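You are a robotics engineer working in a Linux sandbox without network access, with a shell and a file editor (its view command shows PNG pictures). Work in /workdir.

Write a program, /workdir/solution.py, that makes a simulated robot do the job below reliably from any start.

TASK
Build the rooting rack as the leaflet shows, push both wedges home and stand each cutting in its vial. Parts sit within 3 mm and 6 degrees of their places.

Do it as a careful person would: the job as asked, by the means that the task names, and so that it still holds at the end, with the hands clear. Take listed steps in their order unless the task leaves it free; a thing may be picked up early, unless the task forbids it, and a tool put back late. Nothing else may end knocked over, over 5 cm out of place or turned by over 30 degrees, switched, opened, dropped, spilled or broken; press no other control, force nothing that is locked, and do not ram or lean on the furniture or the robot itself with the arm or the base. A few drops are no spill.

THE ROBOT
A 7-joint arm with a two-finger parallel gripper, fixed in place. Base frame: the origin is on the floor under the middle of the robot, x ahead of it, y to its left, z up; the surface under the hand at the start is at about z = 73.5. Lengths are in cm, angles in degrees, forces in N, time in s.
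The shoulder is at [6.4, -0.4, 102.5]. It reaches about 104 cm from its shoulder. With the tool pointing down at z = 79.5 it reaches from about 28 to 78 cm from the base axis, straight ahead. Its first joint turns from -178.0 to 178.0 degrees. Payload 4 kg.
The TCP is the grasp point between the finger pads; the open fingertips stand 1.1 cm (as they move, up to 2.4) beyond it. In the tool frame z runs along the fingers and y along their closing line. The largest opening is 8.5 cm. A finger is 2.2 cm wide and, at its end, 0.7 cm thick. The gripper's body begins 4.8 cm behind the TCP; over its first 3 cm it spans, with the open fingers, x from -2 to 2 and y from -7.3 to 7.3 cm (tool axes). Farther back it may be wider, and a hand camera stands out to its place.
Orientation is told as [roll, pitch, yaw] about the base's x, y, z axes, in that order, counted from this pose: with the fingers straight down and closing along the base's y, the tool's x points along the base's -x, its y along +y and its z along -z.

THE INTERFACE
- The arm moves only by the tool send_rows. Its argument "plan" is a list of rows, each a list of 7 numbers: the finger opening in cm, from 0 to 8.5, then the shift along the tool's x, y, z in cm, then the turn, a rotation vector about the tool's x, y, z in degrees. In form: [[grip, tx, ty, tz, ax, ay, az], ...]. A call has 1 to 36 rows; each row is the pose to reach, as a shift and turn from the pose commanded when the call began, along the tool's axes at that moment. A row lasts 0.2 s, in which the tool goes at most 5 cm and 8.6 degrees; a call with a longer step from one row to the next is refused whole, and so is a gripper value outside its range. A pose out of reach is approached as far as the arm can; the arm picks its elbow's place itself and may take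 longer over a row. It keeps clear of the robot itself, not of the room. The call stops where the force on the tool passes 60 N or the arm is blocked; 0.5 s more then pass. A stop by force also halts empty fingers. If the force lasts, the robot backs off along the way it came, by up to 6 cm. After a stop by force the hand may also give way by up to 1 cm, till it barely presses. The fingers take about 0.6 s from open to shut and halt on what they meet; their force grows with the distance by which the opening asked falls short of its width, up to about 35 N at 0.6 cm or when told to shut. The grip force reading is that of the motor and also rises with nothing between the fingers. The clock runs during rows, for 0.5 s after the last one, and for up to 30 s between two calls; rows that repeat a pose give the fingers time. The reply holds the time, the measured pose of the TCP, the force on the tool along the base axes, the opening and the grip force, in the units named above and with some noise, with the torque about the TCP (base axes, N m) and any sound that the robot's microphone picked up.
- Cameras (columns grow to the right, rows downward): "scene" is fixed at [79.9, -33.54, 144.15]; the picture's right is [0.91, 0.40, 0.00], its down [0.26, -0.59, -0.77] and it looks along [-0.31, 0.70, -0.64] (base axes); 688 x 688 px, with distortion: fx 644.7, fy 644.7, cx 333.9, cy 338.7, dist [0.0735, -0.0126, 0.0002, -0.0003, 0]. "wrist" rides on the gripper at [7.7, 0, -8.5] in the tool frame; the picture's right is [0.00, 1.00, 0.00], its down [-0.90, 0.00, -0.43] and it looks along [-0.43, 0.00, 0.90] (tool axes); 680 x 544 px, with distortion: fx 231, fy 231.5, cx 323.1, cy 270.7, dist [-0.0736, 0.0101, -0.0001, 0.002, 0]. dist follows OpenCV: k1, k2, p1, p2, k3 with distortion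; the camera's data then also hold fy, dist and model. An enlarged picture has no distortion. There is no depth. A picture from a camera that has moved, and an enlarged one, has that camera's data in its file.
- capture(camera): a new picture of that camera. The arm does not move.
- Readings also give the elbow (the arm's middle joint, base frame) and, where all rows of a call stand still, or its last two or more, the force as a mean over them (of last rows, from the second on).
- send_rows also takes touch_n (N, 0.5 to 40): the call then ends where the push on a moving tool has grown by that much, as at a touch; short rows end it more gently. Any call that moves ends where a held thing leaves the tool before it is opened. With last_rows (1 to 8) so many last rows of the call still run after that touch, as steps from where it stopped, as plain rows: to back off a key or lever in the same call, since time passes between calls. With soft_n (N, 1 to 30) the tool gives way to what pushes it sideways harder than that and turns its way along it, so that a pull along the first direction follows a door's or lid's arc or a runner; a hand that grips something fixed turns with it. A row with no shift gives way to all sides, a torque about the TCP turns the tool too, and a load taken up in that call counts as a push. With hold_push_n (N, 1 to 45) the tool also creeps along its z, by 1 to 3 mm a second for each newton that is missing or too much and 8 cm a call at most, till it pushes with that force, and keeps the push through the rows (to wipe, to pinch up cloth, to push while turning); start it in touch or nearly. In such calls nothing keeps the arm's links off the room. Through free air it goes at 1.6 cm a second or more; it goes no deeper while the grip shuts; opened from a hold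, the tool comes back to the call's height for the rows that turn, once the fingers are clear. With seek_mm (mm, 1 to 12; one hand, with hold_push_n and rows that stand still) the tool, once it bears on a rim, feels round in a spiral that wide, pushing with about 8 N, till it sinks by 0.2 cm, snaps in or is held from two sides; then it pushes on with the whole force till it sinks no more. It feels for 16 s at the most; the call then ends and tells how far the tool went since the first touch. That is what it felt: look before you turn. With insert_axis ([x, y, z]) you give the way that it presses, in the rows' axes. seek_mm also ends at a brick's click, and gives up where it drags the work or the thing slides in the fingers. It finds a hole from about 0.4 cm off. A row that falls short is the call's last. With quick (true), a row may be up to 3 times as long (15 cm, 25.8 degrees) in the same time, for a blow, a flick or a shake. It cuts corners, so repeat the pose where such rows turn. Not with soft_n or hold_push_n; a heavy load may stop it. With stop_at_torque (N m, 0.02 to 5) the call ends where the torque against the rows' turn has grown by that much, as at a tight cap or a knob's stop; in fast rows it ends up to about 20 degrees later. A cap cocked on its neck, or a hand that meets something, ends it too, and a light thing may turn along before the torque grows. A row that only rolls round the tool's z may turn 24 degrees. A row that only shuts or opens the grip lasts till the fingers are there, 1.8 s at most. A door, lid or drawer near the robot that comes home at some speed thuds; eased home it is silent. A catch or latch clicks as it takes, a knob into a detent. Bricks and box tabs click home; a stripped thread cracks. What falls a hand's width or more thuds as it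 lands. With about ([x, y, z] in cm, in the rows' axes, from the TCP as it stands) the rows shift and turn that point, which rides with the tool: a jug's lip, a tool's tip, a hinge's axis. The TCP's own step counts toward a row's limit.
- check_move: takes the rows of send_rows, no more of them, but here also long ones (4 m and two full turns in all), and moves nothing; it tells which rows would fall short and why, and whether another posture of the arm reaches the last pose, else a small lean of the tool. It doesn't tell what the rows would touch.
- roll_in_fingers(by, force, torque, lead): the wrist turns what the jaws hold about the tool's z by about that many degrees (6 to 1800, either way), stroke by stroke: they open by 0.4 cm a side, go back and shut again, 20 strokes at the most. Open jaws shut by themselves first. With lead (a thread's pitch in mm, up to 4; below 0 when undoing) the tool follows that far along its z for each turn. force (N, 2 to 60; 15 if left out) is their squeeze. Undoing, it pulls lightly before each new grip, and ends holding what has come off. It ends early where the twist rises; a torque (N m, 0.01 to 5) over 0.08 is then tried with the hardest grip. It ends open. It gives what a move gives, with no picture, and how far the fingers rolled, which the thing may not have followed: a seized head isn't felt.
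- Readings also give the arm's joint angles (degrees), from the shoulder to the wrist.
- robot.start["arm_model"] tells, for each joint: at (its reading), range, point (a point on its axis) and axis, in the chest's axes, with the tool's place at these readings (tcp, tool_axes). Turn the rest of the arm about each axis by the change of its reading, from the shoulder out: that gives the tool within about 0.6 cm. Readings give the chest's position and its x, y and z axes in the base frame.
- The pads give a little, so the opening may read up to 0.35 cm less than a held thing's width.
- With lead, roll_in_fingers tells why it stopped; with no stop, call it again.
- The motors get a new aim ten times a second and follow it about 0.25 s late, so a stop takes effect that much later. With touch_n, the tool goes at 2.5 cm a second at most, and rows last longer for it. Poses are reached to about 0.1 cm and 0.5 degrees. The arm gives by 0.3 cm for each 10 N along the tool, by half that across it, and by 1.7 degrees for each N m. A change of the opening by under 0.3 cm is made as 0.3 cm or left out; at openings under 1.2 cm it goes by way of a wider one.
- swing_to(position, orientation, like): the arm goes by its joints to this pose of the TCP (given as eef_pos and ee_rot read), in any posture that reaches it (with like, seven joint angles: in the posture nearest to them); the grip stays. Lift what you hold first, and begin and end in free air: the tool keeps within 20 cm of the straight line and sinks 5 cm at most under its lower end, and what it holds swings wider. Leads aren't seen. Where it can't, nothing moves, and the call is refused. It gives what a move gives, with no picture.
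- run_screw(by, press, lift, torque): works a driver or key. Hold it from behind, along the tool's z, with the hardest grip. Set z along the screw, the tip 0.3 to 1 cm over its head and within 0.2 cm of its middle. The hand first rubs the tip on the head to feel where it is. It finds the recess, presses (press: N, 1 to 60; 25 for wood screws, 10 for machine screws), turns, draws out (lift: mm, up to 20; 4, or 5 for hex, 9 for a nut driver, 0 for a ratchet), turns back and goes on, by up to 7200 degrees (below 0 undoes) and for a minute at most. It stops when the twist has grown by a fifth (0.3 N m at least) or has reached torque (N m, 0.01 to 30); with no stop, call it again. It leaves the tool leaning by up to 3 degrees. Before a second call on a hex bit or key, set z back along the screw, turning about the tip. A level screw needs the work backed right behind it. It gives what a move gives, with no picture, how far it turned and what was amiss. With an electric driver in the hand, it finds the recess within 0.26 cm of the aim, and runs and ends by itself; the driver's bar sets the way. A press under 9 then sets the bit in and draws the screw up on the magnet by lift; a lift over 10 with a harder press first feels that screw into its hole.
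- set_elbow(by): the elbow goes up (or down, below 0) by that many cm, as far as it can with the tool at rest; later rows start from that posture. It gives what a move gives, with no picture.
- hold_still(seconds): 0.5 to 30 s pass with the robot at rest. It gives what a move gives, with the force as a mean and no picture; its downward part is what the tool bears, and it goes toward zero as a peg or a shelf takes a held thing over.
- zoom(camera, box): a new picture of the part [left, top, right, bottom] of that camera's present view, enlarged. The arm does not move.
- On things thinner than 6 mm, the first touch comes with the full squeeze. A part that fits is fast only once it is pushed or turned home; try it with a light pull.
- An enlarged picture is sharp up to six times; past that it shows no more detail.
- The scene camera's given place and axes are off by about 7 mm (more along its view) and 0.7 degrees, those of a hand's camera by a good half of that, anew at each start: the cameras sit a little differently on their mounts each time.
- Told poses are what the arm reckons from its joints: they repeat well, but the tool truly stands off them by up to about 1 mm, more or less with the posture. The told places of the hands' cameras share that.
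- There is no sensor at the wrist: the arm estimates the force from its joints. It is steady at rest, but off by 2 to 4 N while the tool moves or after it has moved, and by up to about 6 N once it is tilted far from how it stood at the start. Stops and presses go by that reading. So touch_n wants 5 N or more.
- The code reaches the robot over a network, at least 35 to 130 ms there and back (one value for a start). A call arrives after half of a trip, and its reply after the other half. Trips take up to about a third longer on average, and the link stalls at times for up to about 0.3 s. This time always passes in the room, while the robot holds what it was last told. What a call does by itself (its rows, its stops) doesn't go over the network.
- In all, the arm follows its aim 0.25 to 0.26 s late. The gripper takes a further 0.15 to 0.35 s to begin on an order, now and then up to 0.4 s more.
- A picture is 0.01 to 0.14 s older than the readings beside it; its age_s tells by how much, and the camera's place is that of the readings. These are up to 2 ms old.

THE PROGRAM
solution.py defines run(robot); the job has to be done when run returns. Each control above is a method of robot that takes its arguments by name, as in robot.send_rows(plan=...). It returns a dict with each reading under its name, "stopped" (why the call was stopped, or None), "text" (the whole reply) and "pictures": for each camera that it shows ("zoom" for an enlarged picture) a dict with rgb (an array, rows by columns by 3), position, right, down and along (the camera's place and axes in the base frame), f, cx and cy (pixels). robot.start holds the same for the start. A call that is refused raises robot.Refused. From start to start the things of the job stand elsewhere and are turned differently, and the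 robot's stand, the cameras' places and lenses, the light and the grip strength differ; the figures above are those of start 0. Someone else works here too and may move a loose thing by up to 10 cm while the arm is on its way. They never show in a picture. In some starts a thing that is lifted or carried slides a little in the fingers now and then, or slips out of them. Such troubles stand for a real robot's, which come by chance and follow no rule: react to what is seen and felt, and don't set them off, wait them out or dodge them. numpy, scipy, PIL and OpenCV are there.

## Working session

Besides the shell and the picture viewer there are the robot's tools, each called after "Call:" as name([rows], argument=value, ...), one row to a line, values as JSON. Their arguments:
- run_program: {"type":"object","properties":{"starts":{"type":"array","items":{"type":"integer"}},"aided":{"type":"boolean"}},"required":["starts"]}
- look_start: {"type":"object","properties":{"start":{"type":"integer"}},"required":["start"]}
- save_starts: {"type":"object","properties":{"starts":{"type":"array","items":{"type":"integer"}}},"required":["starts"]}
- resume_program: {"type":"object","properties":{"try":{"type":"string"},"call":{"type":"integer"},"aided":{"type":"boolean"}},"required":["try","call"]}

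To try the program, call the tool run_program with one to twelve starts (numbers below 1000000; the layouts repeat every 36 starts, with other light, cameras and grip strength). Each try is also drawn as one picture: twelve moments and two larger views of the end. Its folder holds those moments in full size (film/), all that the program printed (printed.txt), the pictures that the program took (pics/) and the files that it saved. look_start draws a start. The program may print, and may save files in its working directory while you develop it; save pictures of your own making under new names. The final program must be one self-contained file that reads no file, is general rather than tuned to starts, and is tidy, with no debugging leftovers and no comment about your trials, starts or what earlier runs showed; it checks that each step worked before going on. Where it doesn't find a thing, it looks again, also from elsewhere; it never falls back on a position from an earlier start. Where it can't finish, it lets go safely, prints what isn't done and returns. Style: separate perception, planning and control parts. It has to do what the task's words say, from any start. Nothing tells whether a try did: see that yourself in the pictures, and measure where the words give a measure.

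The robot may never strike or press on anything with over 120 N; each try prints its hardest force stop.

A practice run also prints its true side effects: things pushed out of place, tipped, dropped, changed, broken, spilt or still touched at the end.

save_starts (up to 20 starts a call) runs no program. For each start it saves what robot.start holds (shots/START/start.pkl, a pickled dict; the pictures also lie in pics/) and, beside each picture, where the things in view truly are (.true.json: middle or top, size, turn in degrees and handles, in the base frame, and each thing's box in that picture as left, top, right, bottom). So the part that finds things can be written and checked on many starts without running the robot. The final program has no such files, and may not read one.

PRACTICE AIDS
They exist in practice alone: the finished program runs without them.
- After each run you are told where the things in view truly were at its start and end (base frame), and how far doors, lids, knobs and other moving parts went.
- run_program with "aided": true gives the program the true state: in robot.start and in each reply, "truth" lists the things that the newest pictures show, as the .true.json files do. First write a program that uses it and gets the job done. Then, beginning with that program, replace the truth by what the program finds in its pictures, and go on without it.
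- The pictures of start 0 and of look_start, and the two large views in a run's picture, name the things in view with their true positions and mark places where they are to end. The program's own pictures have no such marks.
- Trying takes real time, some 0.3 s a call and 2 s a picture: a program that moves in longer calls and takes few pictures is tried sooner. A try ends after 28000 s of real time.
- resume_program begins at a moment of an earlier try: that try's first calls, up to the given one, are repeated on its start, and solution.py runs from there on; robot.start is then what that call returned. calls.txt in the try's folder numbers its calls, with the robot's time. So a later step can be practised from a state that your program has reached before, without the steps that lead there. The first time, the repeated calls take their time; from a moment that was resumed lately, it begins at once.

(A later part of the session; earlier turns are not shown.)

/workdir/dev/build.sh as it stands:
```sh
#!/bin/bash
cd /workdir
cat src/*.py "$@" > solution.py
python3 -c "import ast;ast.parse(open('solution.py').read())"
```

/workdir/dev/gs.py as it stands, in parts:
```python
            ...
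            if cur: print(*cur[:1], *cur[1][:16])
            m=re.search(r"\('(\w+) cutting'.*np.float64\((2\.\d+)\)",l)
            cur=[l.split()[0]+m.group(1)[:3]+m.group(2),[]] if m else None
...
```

Call:
run_program(starts=[24,110,147,184,221,259,298,335,372,416,453,474])

```text
start 24: the program ran to its end; ended at 1049 s after 733 calls; force stops 0; side effects: none; picture: runs/054_start24/film.png
truly, at the start (base frame, cm): side cheek middle [34.4, 50.0, 79.6], turned -45.0 degrees; locking wedge middle [17.1, 55.5, 75.4], turned 12.0 degrees; side cheek middle [66.2, 18.1, 79.6], turned -45.0 degrees; locking wedge middle [30.9, 36.4, 75.4], turned -143.0 degrees; top rail middle [36.9, 20.6, 76.1], turned -45.0 degrees; rooting vial middle [12.5, 50.6, 79.9], turned 36.0 degrees; tradescantia cutting middle [52.8, 0.8, 75.8], turned 58.0 degrees; rooting vial middle [26.7, 51.2, 79.9], turned -111.0 degrees; pothos cutting middle [71.8, 9.9, 75.8], turned 68.0 degrees; rooting vial middle [35.1, 68.8, 74.9], turned -44.0 degrees; coleus cutting middle [56.9, 13.3, 75.9], turned 180.0 degrees; rooting vial middle [43.1, 26.1, 79.9], turned 174.0 degrees; philodendron cutting middle [62.1, -4.1, 75.8], turned 111.0 degrees; slate sign middle [27.3, 58.4, 76.8], turned -45.0 degrees; work board middle [44.1, 27.9, 76.6], turned -45.0 degrees; rooting rack base middle [49.3, 33.0, 75.4], turned -45.0 degrees
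truly, at the end (base frame, cm): side cheek middle [39.5, 42.8, 80.2], turned -45.0 degrees; locking wedge middle [59.1, 23.0, 84.4], turned 135.0 degrees; side cheek middle [59.0, 23.2, 80.2], turned -45.0 degrees; locking wedge middle [39.4, 42.9, 84.4], turned -45.0 degrees; top rail middle [49.3, 33.0, 82.9], turned -45.0 degrees; rooting vial middle [51.5, 30.7, 80.7], turned -54.0 degrees; tradescantia cutting middle [42.5, 39.8, 87.8], turned -172.0 degrees; rooting vial middle [47.0, 35.2, 80.7], turned -111.0 degrees; pothos cutting middle [47.0, 35.3, 87.7], turned -149.0 degrees; rooting vial middle [56.0, 26.2, 80.7], turned 7.0 degrees; coleus cutting middle [51.5, 30.7, 87.7], turned -156.0 degrees; rooting vial middle [42.5, 39.7, 80.7], turned -156.0 degrees; philodendron cutting middle [56.1, 26.2, 87.8], turned -164.0 degrees; slate sign middle [46.8, 30.5, 77.2], turned -45.0 degrees; work board middle [44.1, 27.9, 76.6], turned -45.0 degrees; rooting rack base middle [49.2, 33.0, 75.4], turned -45.0 degrees
vial 4: the vial is not where it was
Not done: nothing
calls 722 real 1535 t 1048.9

start 110: the program ran to its end; ended at 993 s after 702 calls; force stops 0; side effects: none; picture: runs/054_start110/film.png
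truly, at the start (base frame, cm): side cheek middle [34.4, 57.0, 79.6], turned -45.0 degrees; locking wedge middle [18.3, 59.3, 75.4], turned -137.0 degrees; side cheek middle [66.2, 25.2, 79.6], turned -45.0 degrees; locking wedge middle [63.2, 37.2, 75.4], turned 144.0 degrees; top rail middle [36.9, 27.7, 76.1], turned -45.0 degrees; rooting vial middle [28.2, 46.5, 79.9], turned 73.0 degrees; tradescantia cutting middle [74.9, 28.0, 75.0], turned -61.0 degrees; rooting vial middle [24.9, 60.8, 79.9], turned -147.0 degrees; pothos cutting middle [71.8, 3.6, 75.8], turned 10.0 degrees; rooting vial middle [23.1, 51.2, 79.9], turned 95.0 degrees; coleus cutting middle [66.0, 0.9, 75.8], turned -9.0 degrees; rooting vial middle [12.2, 56.9, 79.9], turned 148.0 degrees; philodendron cutting middle [58.0, -0.1, 75.6], turned -55.0 degrees; slate sign middle [27.3, 65.5, 76.8], turned -45.0 degrees; work board middle [44.1, 34.9, 76.6], turned -45.0 degrees; rooting rack base middle [49.3, 40.1, 75.4], turned -45.0 degrees
truly, at the end (base frame, cm): side cheek middle [39.5, 49.8, 80.2], turned -45.0 degrees; locking wedge middle [39.3, 49.9, 84.4], turned -45.0 degrees; side cheek middle [59.0, 30.3, 80.2], turned -45.0 degrees; locking wedge middle [59.1, 30.2, 84.4], turned 135.0 degrees; top rail middle [49.2, 40.1, 82.9], turned -45.0 degrees; rooting vial middle [42.5, 46.9, 80.7], turned 74.0 degrees; tradescantia cutting middle [42.5, 46.9, 87.8], turned -170.0 degrees; rooting vial middle [51.5, 37.8, 80.7], turned -148.0 degrees; pothos cutting middle [47.0, 42.3, 87.7], turned 171.0 degrees; rooting vial middle [47.0, 42.4, 80.7], turned 95.0 degrees; coleus cutting middle [51.5, 37.8, 87.7], turned 169.0 degrees; rooting vial middle [56.0, 33.3, 80.7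], turned 153.0 degrees; philodendron cutting middle [56.0, 33.3, 87.8], turned -174.0 degrees; slate sign middle [46.8, 37.6, 77.2], turned -45.0 degrees; work board middle [44.1, 34.9, 76.6], turned -45.0 degrees; rooting rack base middle [49.3, 40.1, 75.4], turned -45.0 degrees
left cheek: something close by is not where it was
slate: it slipped out of the fingers
vial 1: something close by is not where it was
vial 4: it slipped out of the fingers
Not done: nothing
calls 702 real 1346 t 993.1

start 147: the program ran to its end; ended at 960 s after 673 calls; force stops 0; side effects: none; picture: runs/054_start147/film.png
truly, at the start (base frame, cm): side cheek middle [41.5, 50.0, 79.6], turned -45.0 degrees; locking wedge middle [15.0, 45.2, 75.4], turned -64.0 degrees; side cheek middle [73.3, 18.1, 79.6], turned -45.0 degrees; locking wedge middle [77.9, -4.7, 75.4], turned -102.0 degrees; top rail middle [43.9, 20.6, 76.1], turned -45.0 degrees; rooting vial middle [31.1, 56.1, 79.9], turned -48.0 degrees; tradescantia cutting middle [59.3, -0.1, 75.8], turned -142.0 degrees; rooting vial middle [55.2, 45.0, 79.9], turned 7.0 degrees; pothos cutting middle [77.8, 9.2, 75.8], turned 86.0 degrees; rooting vial middle [38.5, 35.7, 79.9], turned 91.0 degrees; coleus cutting middle [56.7, 20.2, 75.8], turned 33.0 degrees; rooting vial middle [61.7, 39.0, 79.9], turned -46.0 degrees; philodendron cutting middle [69.0, -7.4, 75.8], turned 42.0 degrees; slate sign middle [34.4, 58.4, 76.8], turned -45.0 degrees; work board middle [51.2, 27.9, 76.6], turned -45.0 degrees; rooting rack base middle [56.3, 33.0, 75.4], turned -45.0 degrees
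truly, at the end (base frame, cm): side cheek middle [46.6, 42.8, 80.2], turned -45.0 degrees; locking wedge middle [46.4, 42.9, 84.4], turned -45.0 degrees; side cheek middle [66.1, 23.2, 80.2], turned -45.0 degrees; locking wedge middle [66.2, 23.0, 84.4], turned 135.0 degrees; top rail middle [56.4, 33.0, 82.9], turned -45.0 degrees; rooting vial middle [63.1, 26.2, 80.7], turned -127.0 degrees; tradescantia cutting middle [49.7, 39.8, 87.8], turned 156.0 degrees; rooting vial middle [49.6, 39.8, 80.7], turned -8.0 degrees; pothos cutting middle [54.2, 35.3, 87.7], turned 151.0 degrees; rooting vial middle [58.6, 30.7, 80.7], turned 46.0 degrees; coleus cutting middle [58.7, 30.7, 87.7], turned 154.0 degrees; rooting vial middle [54.1, 35.3, 80.7], turned -61.0 degrees; philodendron cutting middle [63.1, 26.2, 87.8], turned -179.0 degrees; slate sign middle [53.9, 30.5, 77.2], turned -45.0 degrees; work board middle [51.2, 27.9, 76.6], turned -45.0 degrees; rooting rack base middle [56.3, 33.0, 75.4], turned -45.0 degrees
Not done: nothing
calls 673 real 1359 t 959.7

start 184: the program ran to its end; ended at 898 s after 652 calls; force stops 0; side effects: none; picture: runs/054_start184/film.png
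truly, at the start (base frame, cm): side cheek middle [54.6, 11.0, 79.6], turned -90.0 degrees; locking wedge middle [61.1, -17.9, 75.4], turned -93.0 degrees; side cheek middle [54.7, -34.0, 79.6], turned -90.0 degrees; locking wedge middle [32.2, 8.5, 75.4], turned 179.0 degrees; top rail middle [35.7, -11.5, 76.1], turned -90.0 degrees; rooting vial middle [38.5, 29.5, 79.9], turned 105.0 degrees; tradescantia cutting middle [37.1, -48.6, 75.8], turned -45.0 degrees; rooting vial middle [46.1, 24.3, 79.9], turned -13.0 degrees; pothos cutting middle [54.1, -48.6, 75.8], turned 119.0 degrees; rooting vial middle [58.6, 29.7, 79.9], turned 5.0 degrees; coleus cutting middle [41.5, -30.5, 75.8], turned 88.0 degrees; rooting vial middle [51.2, 17.6, 79.9], turned 17.0 degrees; philodendron cutting middle [47.0, -52.1, 75.8], turned -156.0 degrees; slate sign middle [55.6, 22.0, 76.8], turned -90.0 degrees
truly, at the end (base frame, cm): side cheek middle [53.2, 2.3, 80.2], turned -90.0 degrees; locking wedge middle [53.2, -25.5, 84.4], turned 90.0 degrees; side cheek middle [53.2, -25.3, 80.2], turned -90.0 degrees; locking wedge middle [53.2, 2.5, 84.4], turned -90.0 degrees; top rail middle [53.2, -11.5, 82.9], turned -90.0 degrees; rooting vial middle [53.1, -21.1, 80.7], turned 105.0 degrees; tradescantia cutting middle [53.2, -1.9, 87.8], turned 25.0 degrees; rooting vial middle [53.2, -8.3, 80.7], turned -13.0 degrees; pothos cutting middle [53.2, -8.3, 87.7], turned 136.0 degrees; rooting vial middle [53.2, -14.7, 80.7], turned 5.0 degrees; coleus cutting middle [53.2, -14.7, 87.7], turned 160.0 degrees; rooting vial middle [53.2, -1.9, 80.7], turned -28.0 degrees; philodendron cutting middle [53.1, -21.1, 87.8], turned 137.0 degrees; slate sign middle [49.7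, -11.5, 77.2], turned -90.0 degrees; work board middle [45.9, -11.5, 76.6], turned -90.0 degrees; rooting rack base middle [53.2, -11.5, 75.4], turned -90.0 degrees
Not done: nothing
calls 652 real 1365 t 897.9

start 221: the program ran to its end; ended at 908 s after 680 calls; force stops 0; side effects: none; picture: runs/054_start221/film.png
truly, at the start (base frame, cm): side cheek middle [34.4, 64.1, 79.6], turned -45.0 degrees; locking wedge middle [40.6, 42.4, 75.4], turned -122.0 degrees; side cheek middle [66.2, 32.3, 79.6], turned -45.0 degrees; locking wedge middle [65.0, 7.0, 75.4], turned -45.0 degrees; top rail middle [36.9, 34.8, 76.1], turned -45.0 degrees; rooting vial middle [30.0, 51.2, 79.9], turned 56.0 degrees; tradescantia cutting middle [73.1, 29.9, 75.8], turned -74.0 degrees; rooting vial middle [24.6, 55.2, 79.9], turned 135.0 degrees; pothos cutting middle [43.9, 37.8, 75.8], turned 81.0 degrees; rooting vial middle [18.7, 45.4, 79.9], turned 170.0 degrees; coleus cutting middle [50.0, 15.6, 75.8], turned 69.0 degrees; rooting vial middle [19.3, 77.1, 79.9], turned 31.0 degrees; philodendron cutting middle [76.0, 17.8, 75.8], turned 134.0 degrees; slate sign middle [27.3, 72.6, 76.8], turned -45.0 degrees
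truly, at the end (base frame, cm): side cheek middle [39.6, 56.9, 80.2], turned -45.0 degrees; locking wedge middle [39.4, 57.1, 84.4], turned -45.0 degrees; side cheek middle [59.1, 37.4, 80.2], turned -45.0 degrees; locking wedge middle [59.2, 37.2, 84.4], turned 135.0 degrees; top rail middle [49.3, 47.1, 82.9], turned -45.0 degrees; rooting vial middle [42.5, 54.0, 80.7], turned 27.0 degrees; tradescantia cutting middle [42.5, 53.9, 87.8], turned 114.0 degrees; rooting vial middle [47.0, 49.4, 80.7], turned 105.0 degrees; pothos cutting middle [47.1, 49.4, 87.7], turned 166.0 degrees; rooting vial middle [51.6, 44.9, 80.7], turned 110.0 degrees; coleus cutting middle [51.6, 44.9, 87.7], turned -141.0 degrees; rooting vial middle [56.1, 40.4, 80.7], turned -44.0 degrees; philodendron cutting middle [56.2, 40.4, 87.8], turned 152.0 degrees; slate sign middle [46.8, 44.7, 77.2], turned -45.0 degrees; work board middle [44.1, 42.0, 76.6], turned -45.0 degrees; rooting rack base middle [49.3, 47.2, 75.4], turned -45.0 degrees
Not done: nothing
calls 680 real 1424 t 907.8

start 259: the program ran to its end; ended at 965 s after 676 calls; force stops 0; side effects: none; picture: runs/054_start259/film.png
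truly, at the start (base frame, cm): side cheek middle [34.4, 57.0, 79.6], turned -45.0 degrees; locking wedge middle [14.0, 62.7, 75.4], turned -37.0 degrees; side cheek middle [66.2, 25.2, 79.6], turned -45.0 degrees; locking wedge middle [48.1, 11.3, 75.4], turned -125.0 degrees; top rail middle [36.9, 27.7, 76.1], turned -45.0 degrees; rooting vial middle [13.1, 45.9, 79.9], turned 113.0 degrees; tradescantia cutting middle [71.4, 18.6, 75.8], turned 54.0 degrees; rooting vial middle [9.7, 56.1, 79.9], turned -104.0 degrees; pothos cutting middle [73.0, 5.4, 75.8], turned -29.0 degrees; rooting vial middle [27.8, 45.0, 79.9], turned -6.0 degrees; coleus cutting middle [59.2, 13.4, 75.8], turned -139.0 degrees; rooting vial middle [31.5, 69.0, 79.9], turned -33.0 degrees; philodendron cutting middle [57.2, 3.8, 75.8], turned 14.0 degrees; slate sign middle [27.3, 65.5, 76.8], turned -45.0 degrees; work board middle [44.1, 34.9, 76.6], turned -45.0 degrees; rooting rack base middle [49.3, 40.1, 75.4], turned -45.0 degrees
truly, at the end (base frame, cm): side cheek middle [39.5, 49.8, 80.2], turned -45.0 degrees; locking wedge middle [39.3, 50.0, 84.4], turned -45.0 degrees; side cheek middle [59.0, 30.3, 80.2], turned -45.0 degrees; locking wedge middle [59.2, 30.2, 84.4], turned 135.0 degrees; top rail middle [49.3, 40.1, 82.9], turned -45.0 degrees; rooting vial middle [51.6, 37.8, 80.7], turned 113.0 degrees; tradescantia cutting middle [42.5, 46.9, 87.8], turned -159.0 degrees; rooting vial middle [56.1, 33.3, 80.7], turned -104.0 degrees; pothos cutting middle [47.0, 42.4, 87.7], turned -179.0 degrees; rooting vial middle [42.5, 46.9, 80.7], turned -36.0 degrees; coleus cutting middle [51.6, 37.9, 87.7], turned 174.0 degrees; rooting vial middle [47.0, 42.4,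 80.7], turned -33.0 degrees; philodendron cutting middle [56.2, 33.3, 87.8], turned 151.0 degrees; slate sign middle [46.8, 37.6, 77.2], turned -45.0 degrees; work board middle [44.1, 34.9, 76.6], turned -45.0 degrees; rooting rack base middle [49.3, 40.1, 75.4], turned -45.0 degrees
left cheek: the cheek has slid in the fingers
vial 2: the vial is not where it was
Not done: nothing
calls 673 real 1380 t 965.0

start 298: the program ran to its end; ended at 980 s after 670 calls; force stops 0; side effects: none; picture: runs/054_start298/film.png
truly, at the start (base frame, cm): side cheek middle [34.4, 50.0, 79.6], turned -45.0 degrees; locking wedge middle [39.9, 10.2, 75.4], turned -61.0 degrees; side cheek middle [66.2, 18.1, 79.6], turned -45.0 degrees; locking wedge middle [50.2, 15.7, 75.4], turned 51.0 degrees; top rail middle [36.9, 20.6, 76.1], turned -45.0 degrees; rooting vial middle [36.5, 29.0, 79.9], turned 161.0 degrees; tradescantia cutting middle [68.7, 10.4, 75.8], turned -126.0 degrees; rooting vial middle [19.9, 53.5, 79.9], turned -149.0 degrees; pothos cutting middle [67.7, 1.8, 75.8], turned -66.0 degrees; rooting vial middle [48.3, 23.0, 79.9], turned -50.0 degrees; coleus cutting middle [73.6, 18.1, 75.7], turned 158.0 degrees; rooting vial middle [15.8, 36.6, 79.9], turned -17.0 degrees; philodendron cutting middle [54.2, 1.0, 75.8], turned 107.0 degrees; slate sign middle [27.3, 58.4, 76.8], turned -45.0 degrees; work board middle [44.1, 27.9, 76.6], turned -45.0 degrees; rooting rack base middle [49.3, 33.0, 75.4], turned -45.0 degrees
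truly, at the end (base frame, cm): side cheek middle [39.6, 42.8, 80.2], turned -45.0 degrees; locking wedge middle [59.1, 23.0, 84.4], turned 135.0 degrees; side cheek middle [59.0, 23.2, 80.2], turned -45.0 degrees; locking wedge middle [39.4, 42.9, 84.4], turned -45.0 degrees; top rail middle [49.3, 33.0, 82.9], turned -45.0 degrees; rooting vial middle [42.5, 39.8, 80.7], turned 176.0 degrees; tradescantia cutting middle [42.6, 39.8, 87.8], turned -141.0 degrees; rooting vial middle [56.1, 26.2, 80.7], turned -149.0 degrees; pothos cutting middle [47.1, 35.2, 87.7], turned -149.0 degrees; rooting vial middle [47.0, 35.2, 80.7], turned -50.0 degrees; coleus cutting middle [51.6, 30.7, 87.7], turned -156.0 degrees; rooting vial middle [51.5, 30.7, 80.7], turned -17.0 degrees; philodendron cutting middle [56.1, 26.2, 87.8], turned -164.0 degrees; slate sign middle [46.8, 30.5, 77.2], turned -45.0 degrees; work board middle [44.1, 27.9, 76.6], turned -45.0 degrees; rooting rack base middle [49.3, 33.0, 75.4], turned -45.0 degrees
vial 2: the vial is not where it was
Not done: nothing
calls 670 real 1418 t 979.6

start 335: the program ran to its end; ended at 1042 s after 736 calls; force stops 0; side effects: none; picture: runs/054_start335/film.png
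truly, at the start (base frame, cm): side cheek middle [37.9, 53.5, 79.6], turned -45.0 degrees; locking wedge middle [53.9, 46.0, 75.4], turned -57.0 degrees; side cheek middle [69.8, 21.7, 79.6], turned -45.0 degrees; locking wedge middle [63.0, -4.8, 75.4], turned 54.0 degrees; top rail middle [40.4, 24.2, 76.1], turned -45.0 degrees; rooting vial middle [12.0, 48.6, 79.9], turned -70.0 degrees; tradescantia cutting middle [77.6, 17.5, 75.8], turned 165.0 degrees; rooting vial middle [24.8, 59.8, 79.9], turned -84.0 degrees; pothos cutting middle [75.6, 10.0, 75.8], turned -125.0 degrees; rooting vial middle [36.7, 41.6, 79.9], turned -136.0 degrees; coleus cutting middle [57.9, 12.4, 76.0], turned 131.0 degrees; rooting vial middle [44.0, 56.7, 79.9], turned 59.0 degrees; philodendron cutting middle [47.3, 28.5, 75.8], turned -153.0 degrees; slate sign middle [30.9, 62.0, 76.8], turned -45.0 degrees; work board middle [47.7, 31.4, 76.6], turned -45.0 degrees; rooting rack base middle [52.8, 36.5, 75.4], turned -45.0 degrees
truly, at the end (base frame, cm): side cheek middle [43.0, 46.3, 80.2], turned -45.0 degrees; locking wedge middle [62.7, 26.6, 84.4], turned 135.0 degrees; side cheek middle [62.6, 26.8, 80.2], turned -45.0 degrees; locking wedge middle [42.9, 46.5, 84.4], turned -45.0 degrees; top rail middle [52.8, 36.5, 82.9], turned -45.0 degrees; rooting vial middle [59.6, 29.8, 80.7], turned -70.0 degrees; tradescantia cutting middle [46.0, 43.4, 87.8], turned -159.0 degrees; rooting vial middle [55.1, 34.3, 80.7], turned -84.0 degrees; pothos cutting middle [50.7, 38.8, 87.7], turned 165.0 degrees; rooting vial middle [46.0, 43.3, 80.7], turned -136.0 degrees; coleus cutting middle [55.1, 34.3, 87.7], turned 168.0 degrees; rooting vial middle [50.6, 38.8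, 80.7], turned 14.0 degrees; philodendron cutting middle [59.6, 29.8, 87.8], turned 151.0 degrees; slate sign middle [50.4, 34.1, 77.2], turned -45.0 degrees; work board middle [47.7, 31.4, 76.6], turned -45.0 degrees; rooting rack base middle [52.8, 36.5, 75.4], turned -45.0 degrees
vial 3: the vial is not where it was
red cutting: the red cutting lies otherwise than it seemed
Not done: nothing
calls 730 real 1481 t 1041.5

start 372: the program ran to its end; ended at 1115 s after 757 calls; force stops 0; side effects: none; picture: runs/054_start372/film.png
truly, at the start (base frame, cm): side cheek middle [34.4, 64.1, 79.6], turned -45.0 degrees; locking wedge middle [22.9, 57.4, 75.4], turned 108.0 degrees; side cheek middle [66.2, 32.3, 79.6], turned -45.0 degrees; locking wedge middle [60.4, 29.5, 75.4], turned 79.0 degrees; top rail middle [36.9, 34.8, 76.1], turned -45.0 degrees; rooting vial middle [25.6, 52.3, 79.9], turned 51.0 degrees; tradescantia cutting middle [64.0, 7.7, 75.8], turned -39.0 degrees; rooting vial middle [17.4, 68.4, 79.9], turned 109.0 degrees; pothos cutting middle [59.6, 16.7, 75.8], turned 143.0 degrees; rooting vial middle [39.3, 67.9, 79.9], turned -133.0 degrees; coleus cutting middle [67.9, 26.0, 75.8], turned 82.0 degrees; rooting vial middle [26.9, 66.8, 79.9], turned -70.0 degrees; philodendron cutting middle [74.0, 18.9, 75.8], turned -135.0 degrees; slate sign middle [27.3, 72.6, 76.8], turned -45.0 degrees; work board middle [44.1, 42.0, 76.6], turned -45.0 degrees; rooting rack base middle [49.3, 47.1, 75.4], turned -45.0 degrees
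truly, at the end (base frame, cm): side cheek middle [39.5, 56.9, 80.2], turned -45.0 degrees; locking wedge middle [39.3, 57.0, 84.4], turned -45.0 degrees; side cheek middle [59.0, 37.4, 80.2], turned -45.0 degrees; locking wedge middle [59.1, 37.2, 84.4], turned 135.0 degrees; top rail middle [49.3, 47.1, 82.9], turned -45.0 degrees; rooting vial middle [42.5, 53.9, 80.7], turned 21.0 degrees; tradescantia cutting middle [42.5, 53.9, 87.8], turned 129.0 degrees; rooting vial middle [47.0, 49.4, 80.7], turned 65.0 degrees; pothos cutting middle [47.1, 49.5, 87.7], turned 166.0 degrees; rooting vial middle [56.0, 40.4, 80.7], turned 137.0 degrees; coleus cutting middle [51.5, 44.8, 87.7], turned 124.0 degrees; rooting vial middle [51.5, 44.9, 80.7], turned -84.0 degrees; philodendron cutting middle [56.0, 40.4, 87.8], turned -164.0 degrees; slate sign middle [46.7, 44.7, 77.2], turned -45.0 degrees; work board middle [44.1, 42.0, 76.6], turned -45.0 degrees; rooting rack base middle [49.2, 47.1, 75.4], turned -45.0 degrees
vial 1: it slipped out of the fingers
vial 2: the vial has slid in the fingers
vial 3: the vial has slid in the fingers
vial 3: the vial has slid in the fingers
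Not done: nothing
calls 757 real 1625 t 1114.6

start 416: the program ran to its end; ended at 880 s after 645 calls; force stops 0; side effects: none; picture: runs/054_start416/film.png
truly, at the start (base frame, cm): side cheek middle [41.5, 57.0, 79.6], turned -45.0 degrees; locking wedge middle [20.9, 45.2, 75.4], turned -45.0 degrees; side cheek middle [73.3, 25.2, 79.6], turned -45.0 degrees; locking wedge middle [74.0, 0.8, 75.4], turned -14.0 degrees; top rail middle [43.9, 27.7, 76.1], turned -45.0 degrees; rooting vial middle [17.2, 50.3, 79.9], turned -103.0 degrees; tradescantia cutting middle [76.4, 14.3, 75.8], turned 34.0 degrees; rooting vial middle [31.2, 49.4, 79.9], turned -39.0 degrees; pothos cutting middle [65.2, 3.0, 75.8], turned 38.0 degrees; rooting vial middle [20.3, 55.4, 79.9], turned -118.0 degrees; coleus cutting middle [57.7, 24.1, 75.8], turned -128.0 degrees; rooting vial middle [24.6, 67.5, 79.9], turned 143.0 degrees; philodendron cutting middle [80.4, 24.3, 75.8], turned -170.0 degrees; slate sign middle [34.4, 65.5, 76.8], turned -45.0 degrees
truly, at the end (base frame, cm): side cheek middle [46.6, 49.8, 80.2], turned -45.0 degrees; locking wedge middle [46.4, 50.0, 84.4], turned -45.0 degrees; side cheek middle [66.1, 30.3, 80.2], turned -45.0 degrees; locking wedge middle [66.2, 30.2, 84.4], turned 135.0 degrees; top rail middle [56.3, 40.1, 82.9], turned -45.0 degrees; rooting vial middle [58.6, 37.7, 80.7], turned -178.0 degrees; tradescantia cutting middle [49.6, 46.9, 87.8], turned 174.0 degrees; rooting vial middle [49.5, 46.9, 80.7], turned -39.0 degrees; pothos cutting middle [54.1, 42.4, 87.7], turned 153.0 degrees; rooting vial middle [54.1, 42.4, 80.7], turned -178.0 degrees; coleus cutting middle [58.7, 37.8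, 87.7], turned 154.0 degrees; rooting vial middle [63.1, 33.3, 80.7], turned 68.0 degrees; philodendron cutting middle [63.2, 33.3, 87.8], turned 137.0 degrees; slate sign middle [53.9, 37.6, 77.2], turned -45.0 degrees; work board middle [51.2, 34.9, 76.6], turned -45.0 degrees; rooting rack base middle [56.3, 40.1, 75.4], turned -45.0 degrees
Not done: nothing
calls 645 real 1345 t 880.2

start 453: the program ran to its end; ended at 1011 s after 703 calls; force stops 0; side effects: none; picture: runs/054_start453/film.png
truly, at the start (base frame, cm): side cheek middle [27.3, 57.0, 79.6], turned -45.0 degrees; locking wedge middle [12.6, 53.0, 75.4], turned -153.0 degrees; side cheek middle [59.1, 25.2, 79.6], turned -45.0 degrees; locking wedge middle [33.4, 37.3, 75.4], turned 88.0 degrees; top rail middle [29.8, 27.7, 76.1], turned -45.0 degrees; rooting vial middle [39.3, 29.0, 79.9], turned -20.0 degrees; tradescantia cutting middle [62.8, 9.6, 75.8], turned 136.0 degrees; rooting vial middle [31.0, 73.3, 74.9], turned 134.0 degrees; pothos cutting middle [53.6, 0.1, 75.8], turned -33.0 degrees; rooting vial middle [25.2, 51.1, 79.9], turned 141.0 degrees; coleus cutting middle [45.4, 18.7, 75.8], turned -20.0 degrees; rooting vial middle [17.3, 62.1, 79.9], turned -7.0 degrees; philodendron cutting middle [62.0, 1.1, 75.8], turned 146.0 degrees; slate sign middle [20.3, 65.5, 76.8], turned -45.0 degrees; work board middle [37.1, 34.9, 76.6], turned -45.0 degrees; rooting rack base middle [42.2, 40.1, 75.4], turned -45.0 degrees
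truly, at the end (base frame, cm): side cheek middle [32.4, 49.8, 80.2], turned -45.0 degrees; locking wedge middle [52.1, 30.2, 84.4], turned 135.0 degrees; side cheek middle [52.0, 30.3, 80.2], turned -45.0 degrees; locking wedge middle [32.3, 50.0, 84.4], turned -45.0 degrees; top rail middle [42.2, 40.1, 82.9], turned -45.0 degrees; rooting vial middle [40.0, 42.4, 80.7], turned -20.0 degrees; tradescantia cutting middle [35.4, 47.0, 87.8], turned -126.0 degrees; rooting vial middle [49.0, 33.3, 80.7], turned 21.0 degrees; pothos cutting middle [40.0, 42.4, 87.7], turned -137.0 degrees; rooting vial middle [35.4, 46.9, 80.7], turned 140.0 degrees; coleus cutting middle [44.4, 37.8, 87.7], turned 8.0 degrees; rooting vial middle [44.5, 37.8, 80.7], turned 23.0 degrees; philodendron cutting middle [49.0, 33.4, 87.8], turned -149.0 degrees; slate sign middle [39.7, 37.6, 77.2], turned -45.0 degrees; work board middle [37.1, 34.9, 76.6], turned -45.0 degrees; rooting rack base middle [42.2, 40.1, 75.4], turned -45.0 degrees
right wedge: the wedge is not where it was
Not done: nothing
calls 696 real 1488 t 1011.3

start 474: the program ran to its end; ended at 1488 s after 634 calls; force stops 0; side effects: rack wedge0 on the floor; picture: runs/054_start474/film.png
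truly, at the start (base frame, cm): side cheek middle [27.3, 50.0, 79.6], turned -45.0 degrees; locking wedge middle [24.6, 66.0, 74.1], turned -44.0 degrees; side cheek middle [59.1, 18.1, 79.6], turned -45.0 degrees; locking wedge middle [49.4, 11.2, 75.4], turned -102.0 degrees; top rail middle [29.8, 20.6, 76.1], turned -45.0 degrees; rooting vial middle [38.1, 25.5, 79.9], turned 130.0 degrees; tradescantia cutting middle [62.0, 2.4, 75.8], turned 135.0 degrees; rooting vial middle [27.3, 33.0, 79.9], turned -179.0 degrees; pothos cutting middle [59.5, -9.7, 75.7], turned 42.0 degrees; rooting vial middle [48.2, 38.1, 79.9], turned 32.0 degrees; coleus cutting middle [44.0, 2.7, 75.8], turned -100.0 degrees; rooting vial middle [41.1, 45.3, 79.9], turned 158.0 degrees; philodendron cutting middle [57.9, 8.4, 75.8], turned -63.0 degrees; slate sign middle [20.3, 58.4, 76.8], turned -45.0 degrees; rooting rack base middle [42.2, 33.0, 75.4], turned -45.0 degrees; work board middle [37.1, 27.9, 76.6], turned -45.0 degrees
truly, at the end (base frame, cm): side cheek middle [32.4, 42.7, 80.2], turned -45.0 degrees; side cheek middle [51.9, 23.2, 80.2], turned -45.0 degrees; locking wedge middle [50.3, 13.9, 75.4], turned -102.0 degrees; top rail middle [42.2, 33.0, 82.9], turned -45.0 degrees; rooting vial middle [38.1, 25.5, 79.9], turned 130.0 degrees; tradescantia cutting middle [62.0, 2.4, 75.8], turned 135.0 degrees; rooting vial middle [27.3, 33.0, 79.9], turned -179.0 degrees; pothos cutting middle [59.5, -9.7, 75.7], turned 42.0 degrees; rooting vial middle [48.2, 38.1, 79.9], turned 32.0 degrees; coleus cutting middle [44.0, 2.7, 75.8], turned -100.0 degrees; rooting vial middle [41.1, 45.3, 79.9], turned 158.0 degrees; philodendron cutting middle [57.9, 8.4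, 75.8], turned -63.0 degrees; slate sign middle [39.7, 30.5, 77.2], turned -45.0 degrees; work board middle [37.1, 27.9, 76.6], turned -45.0 degrees; rooting rack base middle [42.2, 33.0, 75.4], turned -45.0 degrees
slate: the slate has slid in the fingers
top rail: it slipped out of the fingers
left wedge: the wedge was not gripped
left wedge: it slipped out of the fingers
left wedge: the wedge was not gripped
left wedge: the wedge is not where it was
left wedge: the wedge lies otherwise than it seemed
left wedge: the wedge lies otherwise than it seemed
left wedge: the wedge lies otherwise than it seemed
left wedge: the wedge is not where it was
left wedge: the wedge is not where it was
left wedge: the wedge lies otherwise than it seemed
left wedge: the wedge is not where it was
left wedge: the wedge lies otherwise than it seemed
left wedge: the wedge was not gripped
left wedge: the wedge lies otherwise than it seemed
left wedge: the wedge lies otherwise than it seemed
left wedge: the wedge lies otherwise than it seemed
left wedge: the wedge lies otherwise than it seemed
left wedge: the wedge lies otherwise than it seemed
left wedge: the wedge lies otherwise than it seemed
left wedge: the wedge lies otherwise than it seemed
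left wedge: the wedge was not gripped
Giving up: the left wedge could not be fitted.
Not done: left wedge, right wedge, vial 1, vial 2, vial 3, vial 4, purple cutting, green cutting, red cutting, yellow cutting
calls 631 real 1805 t 1488.3
```

```bash
cd /workdir; dev/build.sh; grep -n "found wedge" runs/054_start474/log.txt | head -2 | sed 's/np.float64//g; s/array//g; s/  */ /g'; n=$(grep "PLAN left wedge" runs/054_start474/log.txt | head -1 | sed 's/#\([0-9]*\).*/\1/'); dev/lg 054_start474 $n $((n+150)) | grep -v "send_ n[1-9][0-9]" | awk '!(/confirm/ && $6==p){print} {p=/confirm/?$6:""}' | grep -v "send_.*g 8.5\|swing.*g 8.5" | cut -c1-160 | head -90
```

```text
19:#25 found wedge (([ 20.53, -10.27, -0. ]), ([0., 0., 1.])) 0.71
20:#25 found wedge (([-35.72, 9.92, -0.3 ]), ([-0.01, 1. , 0. ])) 0.74
#213 send_ n1 t301 [-1.44 -0.11 14.63] F [ 0.5 0.6 -1.2] g 6.19 0.0 
#213 PLAN left wedge ('wedge', ([-35.72, 9.92, -0.3 ]), '>', ([-39.19, -19.87, 0.6 ]), False, (4.4), 0, 0, (3.8))
#214 send_ n2 t320 [-1.45 -0.09 14.59] F [ 0.4 0.6 -1.2] g 5.59 0.0 
#215 send_ n1 t321 [-1.39 -0.12 16.55] F [1.7 0.8 0.7] g 5.59 0.0 
#216 swing n0 t327 [-35.75 10.56 14.39] F [0.8 0.8 0.4] g 5.59 0.1 
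#218 fit confirm WEDGE [217, 218] [-0.01 -0. 0. 0. 0. -0.05] s0.73 at [-35.72 9.91 -0.3 ]
#219 send_ n6 {'touch_n': 8.0} t332 [-35.77 10.5 4.14] F [1.2 0.1 0.9] g 5.59 0.1 
#221 fit confirm WEDGE [220, 221] [-0.01 -0.02 0. 0. -0. 0.09] s0.73 at [-35.7 9.9 -0.3]
#222 send_ n2 {'touch_n': 8.0} t334 [-35.68 10.49 1.66] F [1.4 0.6 0.8] g 5.59 0.2 
#223 send_ n2 t336 [-35.7 10.49 1.66] F [1.3 0.1 0.7] g 4.39 32.1 
#224 send_ n3 t337 [-35.72 10.47 3.22] F [ 1.9 -0.5 -0.3] g 4.39 32.1 
#225 send_ n4 t338 [-35.63 10.48 15.11] F [-0.2 -0.8 -0.1] g 4.39 31.9 
#226 swing n0 t342 [-39.67 -19.57 15.08] F [1. 2. 0.8] g 4.39 32.0 
#230 held WEDGE [227, 228, 230] [ 0.04 0. 0.02 -0. 0.07 0.01] s0.63 at [-39.2 -19.85 13.08]
#231 send_ n6 {'touch_n': 8.0} t348 [-39.68 -19.56 4.59] F [ 0.5 -0.1 0. ] g 4.39 32.2 
#233 send_ n2 t352 [-39.65 -19.63 2.59] F [ 0.8 -0.1 0.4] g 5.59 0.0 
#234 send_ n4 t353 [-39.73 -19.63 5.65] F [ 2. -2.1 -0.2] g 5.59 0.2 
#235 send_ n3 t354 [-39.62 -19.59 14.47] F [ 1.3 -0.6 -1.4] g 5.59 0.0 
#235 PLAN left wedge ('wedge', ([-39.19, -19.87, 0.6 ]), '>', ([-40. , -11.36, 2.2 ]), False, (2.0), 40, 50, (7.4))
#236 send_ n2 t373 [-39.65 -19.59 14.46] F [ 1.2 -0.6 -1.2] g 3.19 0.1 
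#237 send_ n2 t374 [-39.7 -19.61 18.49] F [ 0.9 -0.6 -0.5] g 3.19 0.0 
#238 swing n0 t378 [-39.83 -18.92 15.03] F [ 2.3 -1.1 -1.1] g 3.19 0.0 
#240 fit confirm WEDGE [239, 240] [ 0.01 0.04 0. -0. 0. -0.19] s0.73 at [-39.21 -19.91 0.6 ]
#241 send_ n5 {'touch_n': 8.0} t382 [-39.8 -18.93 5.26] F [2.5 0.2 0.1] g 3.19 0.1 
#243 fit confirm WEDGE [242, 243] [-0. 0.03 0. -0. -0. 0.04] s0.65 at [-39.22 -19.93 0.6 ]
#244 send_ n2 {'touch_n': 8.0} t384 [-39.83 -18.93 2.72] F [ 1.7 -0.1 0.5] g 3.19 0.1 
#245 send_ n2 t386 [-39.84 -18.94 2.81] F [ 1.1 -0.4 1.1] g 1.99 34.0 
#246 send_ n3 t387 [-39.79 -18.97 4.26] F [ 1.9 0.2 -2. ] g 1.99 34.5 
#247 send_ n4 t389 [-39.77 -18.97 15.31] F [ 2.3 -1. -1.3] g 1.99 33.7 
#248 REFUSED swing_to it found no way there; nothing moved
#249 swing n0 t396 [-22.47 14.88 23.32] F [-0.8 1.5 0.8] g 1.99 33.7 
#250 swing n0 t401 [-37.8 -12.37 15.22] F [ 0.2 -1.2 -0.8] g 1.99 33.8 
#254 held WEDGE [251, 252, 254] [-0.03 0.01 -0.02 0. -0.02 0.01] s0.60 at [-39.93 -11.36 14.68]
#255 send_ n6 {'touch_n': 8.0} t408 [-37.9 -12.39 4.68] F [ 0.5 -0.9 -0.4] g 1.99 33.8 
#257 send_ n2 t412 [-37.87 -12.37 2.78] F [ 0.3 -1.6 0.1] g 3.19 0.1 
#258 send_ n4 t414 [-35.56 -12.33 4.66] F [ 0.2 -1.1 -1.5] g 3.19 0.1 
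#259 send_ n4 t415 [-35.63 -12.35 14.79] F [ 0.1 -1. -2. ] g 3.19 0.0 
#259 PLAN left wedge ('wedge', ([-40. , -11.36, 2.2 ]), '>', ([-40. , -19.48, 0. ]), False, (1.2), 70, 20, (11.9))
#260 send_ n2 t434 [-35.62 -12.35 14.79] F [ 0.1 -1. -1.8] g 2.4 0.1 
#261 swing n0 t438 [-45.81 -3.69 32.04] F [-0.9 -1.6 -0.5] g 2.4 0.1 
#262 swing n0 t443 [-40. -14.27 19.07] F [-1.1 1.1 1.5] g 2.4 0.1 
#264 fit confirm WEDGE [263, 264] [ 0. 0. -0. -0. 0. -2.08] s0.75 at [-39.96 -11.36 2.2 ]
#265 send_ n6 {'touch_n': 8.0} t449 [-40.1 -14.25 7.33] F [-0.2 0.9 3.9] g 2.4 0.0 
#267 fit confirm WEDGE [266, 267] [ 0.26 0.02 0. -0. 0. 1.43] s0.65 at [-39.97 -11.62 2.2 ]
#268 send_ n2 {'touch_n': 8.0} t451 [-39.96 -14.53 4.82] F [-0.4 -0.6 2.7] g 2.4 0.0 
#269 send_ n2 t452 [-39.94 -14.54 4.81] F [-0.3 -0.6 2.7] g 0.2 0.2 
#270 send_ n2 t454 [-39.95 -14.54 4.81] F [-0.4 -0.6 2.6] g 2.4 0.1 
#270 PRINT left wedge: the wedge was not gripped
#271 send_ n5 t456 [-39.93 -14.56 19.08] F [-0.1 -0.4 2.7] g 2.4 0.0 
#290 found wedge (([-39.99, -11.37, 2.2 ]), ([-0.03, -1. , 0. ])) 0.73
#290 fit near WEDGE [274, 276, 278, 280] [ 0.03 0.04 -0.25 0.96 -0.1 -0.48] s0.81 at [-40.01 -11.37 2.23]
#290 PLAN left wedge ('wedge', ([-40.01, -11.37, 2.23]), '>', ([-39.48, -12. , 0. ]), False, (1.2), 70, 20, (10.2))
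#291 send_ n2 t520 [-21.79 -11.99 23.98] F [ 1. -0. -0.1] g 2.35 0.0 
#292 swing n0 t529 [-40. -14.29 19.07] F [-1.6 1.6 1.5] g 2.35 0.1 
#293 send_ n3 t530 [-39.96 -14.25 15.1 ] F [-0.5 0.6 3.3] g 2.35 0.0 
#295 fit confirm WEDGE [294, 295] [ 0.01 -0.03 -0. -0. -0. -0.46] s0.80 at [-40.03 -11.38 2.23]
#296 send_ n4 {'touch_n': 8.0} t534 [-39.98 -14.26 7.35] F [-0.7 0.1 2.2] g 2.35 0.1 
#298 fit confirm WEDGE [297, 298] [-0.02 0.03 -0. -0. -0. -0.1 ] s0.80 at [-40. -11.36 2.23]
#299 send_ n2 {'touch_n': 8.0} t536 [-39.93 -14.25 4.85] F [-1.6 -0.8 3.4] g 2.35 0.1 
#300 send_ n2 t538 [-39.93 -14.25 4.88] F [-1.7 -0.8 3.9] g 1.2 33.6 
#301 send_ n3 t539 [-39.96 -14.29 6.42] F [-1.7 0. 0.9] g 1.2 33.9 
#302 send_ n4 t540 [-39.89 -14.26 17.37] F [-1.1 1. 0.8] g 1.2 34.1 
#303 send_ n4 t542 [-39.89 -14.2 24.35] F [-1.7 -0.6 0. ] g 1.2 33.9 
#303 REFUSED swing_to it found no way there; nothing moved
#304 swing n0 t548 [-53.44 -8.55 18.38] F [-1.1 -0.8 0.7] g 1.2 34.1 
#304 REFUSED swing_to it found no way there; nothing moved
#305 swing n0 t550 [-53.18 -8.61 17.7 ] F [-0.1 -0.6 0.2] g 0.12 0.1 the held thing left the tool; the commanded pose is now the measured o heard: thud
#305 PRINT left wedge: it slipped out of the fingers
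#306 send_ n2 t551 [-53.2 -8.66 17.7 ] F [-0.5 -1.1 0.1] g 2.44 0.0 heard: thud
#307 send_ n3 t553 [-51.6 -10.04 19.79] F [-0.8 0.3 0.2] g 2.44 0.0 
#308 send_ n1 t553 [-51.59 -10.08 19.82] F [-0.5 0.1 0.3] g 2.44 0.0 
#309 send_ n2 t555 [-51.58 -10.08 19.8 ] F [-0.4 0.1 0.4] g 8.47 0.0 
#310 swing n0 t560 [-20.01 -6.65 22.03] F [0.6 0.6 0.3] g 8.47 0.1 
#312 swing n0 t563 [ 9.94 -8.73 22.94] F [-0.7 -0.3 1.2] g 8.47 0.1 
#316 swing n0 t572 [32.9 -5.66 19.98] F [1. 0.8 1.1] g 8.47 0.0 
#318 swing n0 t574 [ 1.86 -5.65 21.98] F [ 1.1 -0.6 -0.6] g 8.47 0.1 
#320 swing n0 t578 [-28.14 -5.72 21.94] F [2.6 0.1 0.5] g 8.47 0.1 
#322 swing n0 t583 [-37.15 -6.7 22.05] F [0.9 1.5 0.2] g 8.47 0.1 
#324 swing n0 t586 [-6.12 -8.69 22.98] F [-0.2 0.6 1.2] g 8.47 0.0 
#326 swing n0 t589 [21.93 -8.71 21.97] F [ 0.3 -0.8 0.6] g 8.47 0.0 
#327 found wedge (([ -5.95, -23.4 , 0.6 ]), ([-0.01, -1. , 0. ])) 0.26
#327 fit near WEDGE [311, 313, 315, 317] [ 0.13 0.18 -0.07 -1.43 1.74 -1.49] s0.15 at [-40.18 -11.29 2.36]
#327 PLAN left wedge ('wedge', ([ -5.95, -23.4 , 0.6 ]), '>', ([-40.64, -20. , 2.2 ]), False, (2.0), 40, 50, (9.5))
#328 send_ n2 t614 [21.89 -8.69 22.02] F [ 0.1 -0.8 0.6] g 3.24 0.0 
#329 swing n0 t622 [ -5.4 -24.39 19.02] F [ 0.4 -0.2 -1.7] g 3.24 0.0 
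#330 send_ n3 t624 [ -5.45 -24.46 14.98] F [ 1.3 -0.6 0.4] g 3.24 0.1 
#332 fit confirm WEDGE [331, 332] [ 0.53 0.35 0. 0. -0. 1.59] s0.36 at [ -5.64 -23.9 0.6 ]
#333 send_ n5 {'touch_n': 8.0} t629 [ -5.13 -24.9 5.25] F [ 1.4 -1.6 1.7] g 3.24 0.1 
#335 fit confirm WEDGE [334, 335] [-0.02 0.3 0. -0. 0. -1.6 ] s0.30 at [ -5.31 -23.91 0.6 ]
#336 send_ n2 {'touch_n': 8.0} t631 [ -4.78 -24.91 2.73] F [ 1.1 -1.8 0.7] g 3.24 0.0 
```

```bash
cd /workdir; for f in runs/0[345]*/log.txt; do grep -H -B3 "PRINT.*slipped out" $f | grep -v "fit\|REFUSED\|share\|^--" | sed 's/np.float64//g; s/  */ /g; s/runs.//; s/.log.txt//; s/ F \[[^]]*\]//; s/the commanded pose is now the measured o//' | cut -c1-130 | tail -3; done | head -70; grep -n "^30[2-6]\b" runs/054_start474/calls.txt | cut -c1-250; sed -n 303,308p runs/054_start474/calls.txt | cut -c1-300
```

```text
031_start0-#1212 send_ n1 t1902 [-0.69 -8.15 3.22] g 2.44 2.2 
031_start0-#1213 send_ n3 t1904 [-0.7 -8.16 4.78] g 2.4 0.1 
031_start0:#1213 PRINT green cutting: it slipped out of the fingers
031_start2-#793 send_ n4 t1348 [23.19 12.86 15.85] g 2.44 1.9 
031_start2-#794 swing n0 t1350 [ 3.57 1.59 26.18] g 2.44 1.5 
031_start2:#794 PRINT purple cutting: it slipped out of the fingers
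031_start3-#478 send_ n4 t591 [ 25.2 -22.82 4.81] g 2.45 1.6 
031_start3-#479 send_ n4 t592 [ 25.22 -22.84 15.79] g 2.45 1.3 
031_start3:#479 PRINT purple cutting: it slipped out of the fingers
031_start42-#542 send_ n1 t821 [40.01 -5.91 3.13] g 2.55 2.8 
031_start42-#543 send_ n4 t823 [40.01 -5.82 4.64] g 2.39 0.0 stopped in row 4: the held thing left the tool; the commanded pose is
031_start42:#543 PRINT purple cutting: it slipped out of the fingers
031_start9-#909 send_ n2 t1368 [-2.07 -1.26 19.14] g 2.44 2.4 
031_start9-#910 send_ n27 {'touch_n': 6} t1374 [-2.15 -1.19 14.33] g 2.44 2.4 stopped in row 26: the held thing left the tool; the
031_start9:#910 PRINT green cutting: it slipped out of the fingers
045_start0-#969 send_ n2 t1404 [10.41 -1.45 19.1 ] g 2.6 1.0 
045_start0-#970 send_ n27 {'touch_n': 6} t1406 [10.38 -1.43 18.57] g 2.6 1.9 stopped in row 6: the held thing left the tool; the c
045_start0:#970 PRINT yellow cutting: it slipped out of the fingers
047_start0-#399 send_ n4 t491 [-39.72 10.56 3.43] g 2.76 30.3 
047_start0-#400 send_ n4 t492 [-39.65 10.63 13.14] g 1.8 0.1 stopped in row 4: the held thing left the tool; the commanded pose is
047_start0:#400 PRINT vial 4: it slipped out of the fingers
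047_start18-#560 send_ n4 t784 [-37.97 -14.13 4.54] g 2.72 1.0 
047_start18-#561 send_ n4 t785 [-37.96 -14.15 15.6 ] g 2.76 0.3 
047_start18:#561 PRINT purple cutting: it slipped out of the fingers
050_start11-#35 send_ n4 t82 [-22.52 1.42 10.51] g 1.21 29.1 
050_start11-#36 send_ n4 t84 [-22.52 1.4 20.66] g 0.13 0.0 stopped in row 4: the held thing left the tool; the commanded pose is 
050_start11:#36 PRINT left cheek: it slipped out of the fingers
050_start13-#122 send_ n2 t185 [-33.55 2.48 4.71] g 0.48 41.8 
050_start13-#123 send_ n3 t186 [-33.59 2.5 6.31] g 0.56 0.0 
050_start13:#123 PRINT slate: it slipped out of the fingers
050_start14-#413 send_ n4 t573 [-35.46 -19.37 12.58] g 2.77 23.8 
050_start14-#414 send_ n4 t574 [-35.48 -19.37 22.21] g 1.79 0.1 stopped in row 4: the held thing left the tool; the commanded pose
050_start14:#414 PRINT vial 4: it slipped out of the fingers
050_start15-#974 send_ n3 t1496 [29.89 0.09 12.6 ] g 2.66 21.6 
050_start15-#975 send_ n4 t1498 [29.95 0.08 22.43] g 1.84 0.1 stopped in row 4: the held thing left the tool; the commanded pose i
050_start15:#975 PRINT vial 2: it slipped out of the fingers
053_start0-#337 send_ n3 t432 [-40.38 -3.88 12.54] g 2.8 31.1 
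053_start0-#338 send_ n4 t434 [-40.39 -3.9 22.73] g 1.8 0.1 stopped in row 4: the held thing left the tool; the commanded pose is 
053_start0:#338 PRINT vial 2: it slipped out of the fingers
054_start110-#464 send_ n4 t652 [-38.16 -14.26 12.55] g 2.68 21.0 
054_start110-#465 send_ n4 t654 [-38.14 -14.3 22.1 ] g 1.8 0.0 stopped in row 4: the held thing left the tool; the commanded pose 
054_start110:#465 PRINT vial 4: it slipped out of the fingers
054_start372-#304 send_ n4 t424 [-21.35 7.46 12.47] g 2.79 22.5 
054_start372-#305 send_ n4 t426 [-21.35 7.46 23.44] g 1.8 0.0 stopped in row 4: the held thing left the tool; the commanded pose i
054_start372:#305 PRINT vial 1: it slipped out of the fingers
054_start474-#304 swing n0 t548 [-53.44 -8.55 18.38] g 1.2 34.1 
054_start474-#305 swing n0 t550 [-53.18 -8.61 17.7 ] g 0.12 0.1 the held thing left the tool;  heard: thud
054_start474:#305 PRINT left wedge: it slipped out of the fingers
302:302 540.5 s send_rows
303:303 542.0 s send_rows
304:304 547.6 s swing_to
305:305 549.7 s swing_to
306:306 551.3 s send_rows
303 542.0 s send_rows
304 547.6 s swing_to
305 549.7 s swing_to
306 551.3 s send_rows
307 552.6 s send_rows
308 553.4 s send_rows
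```

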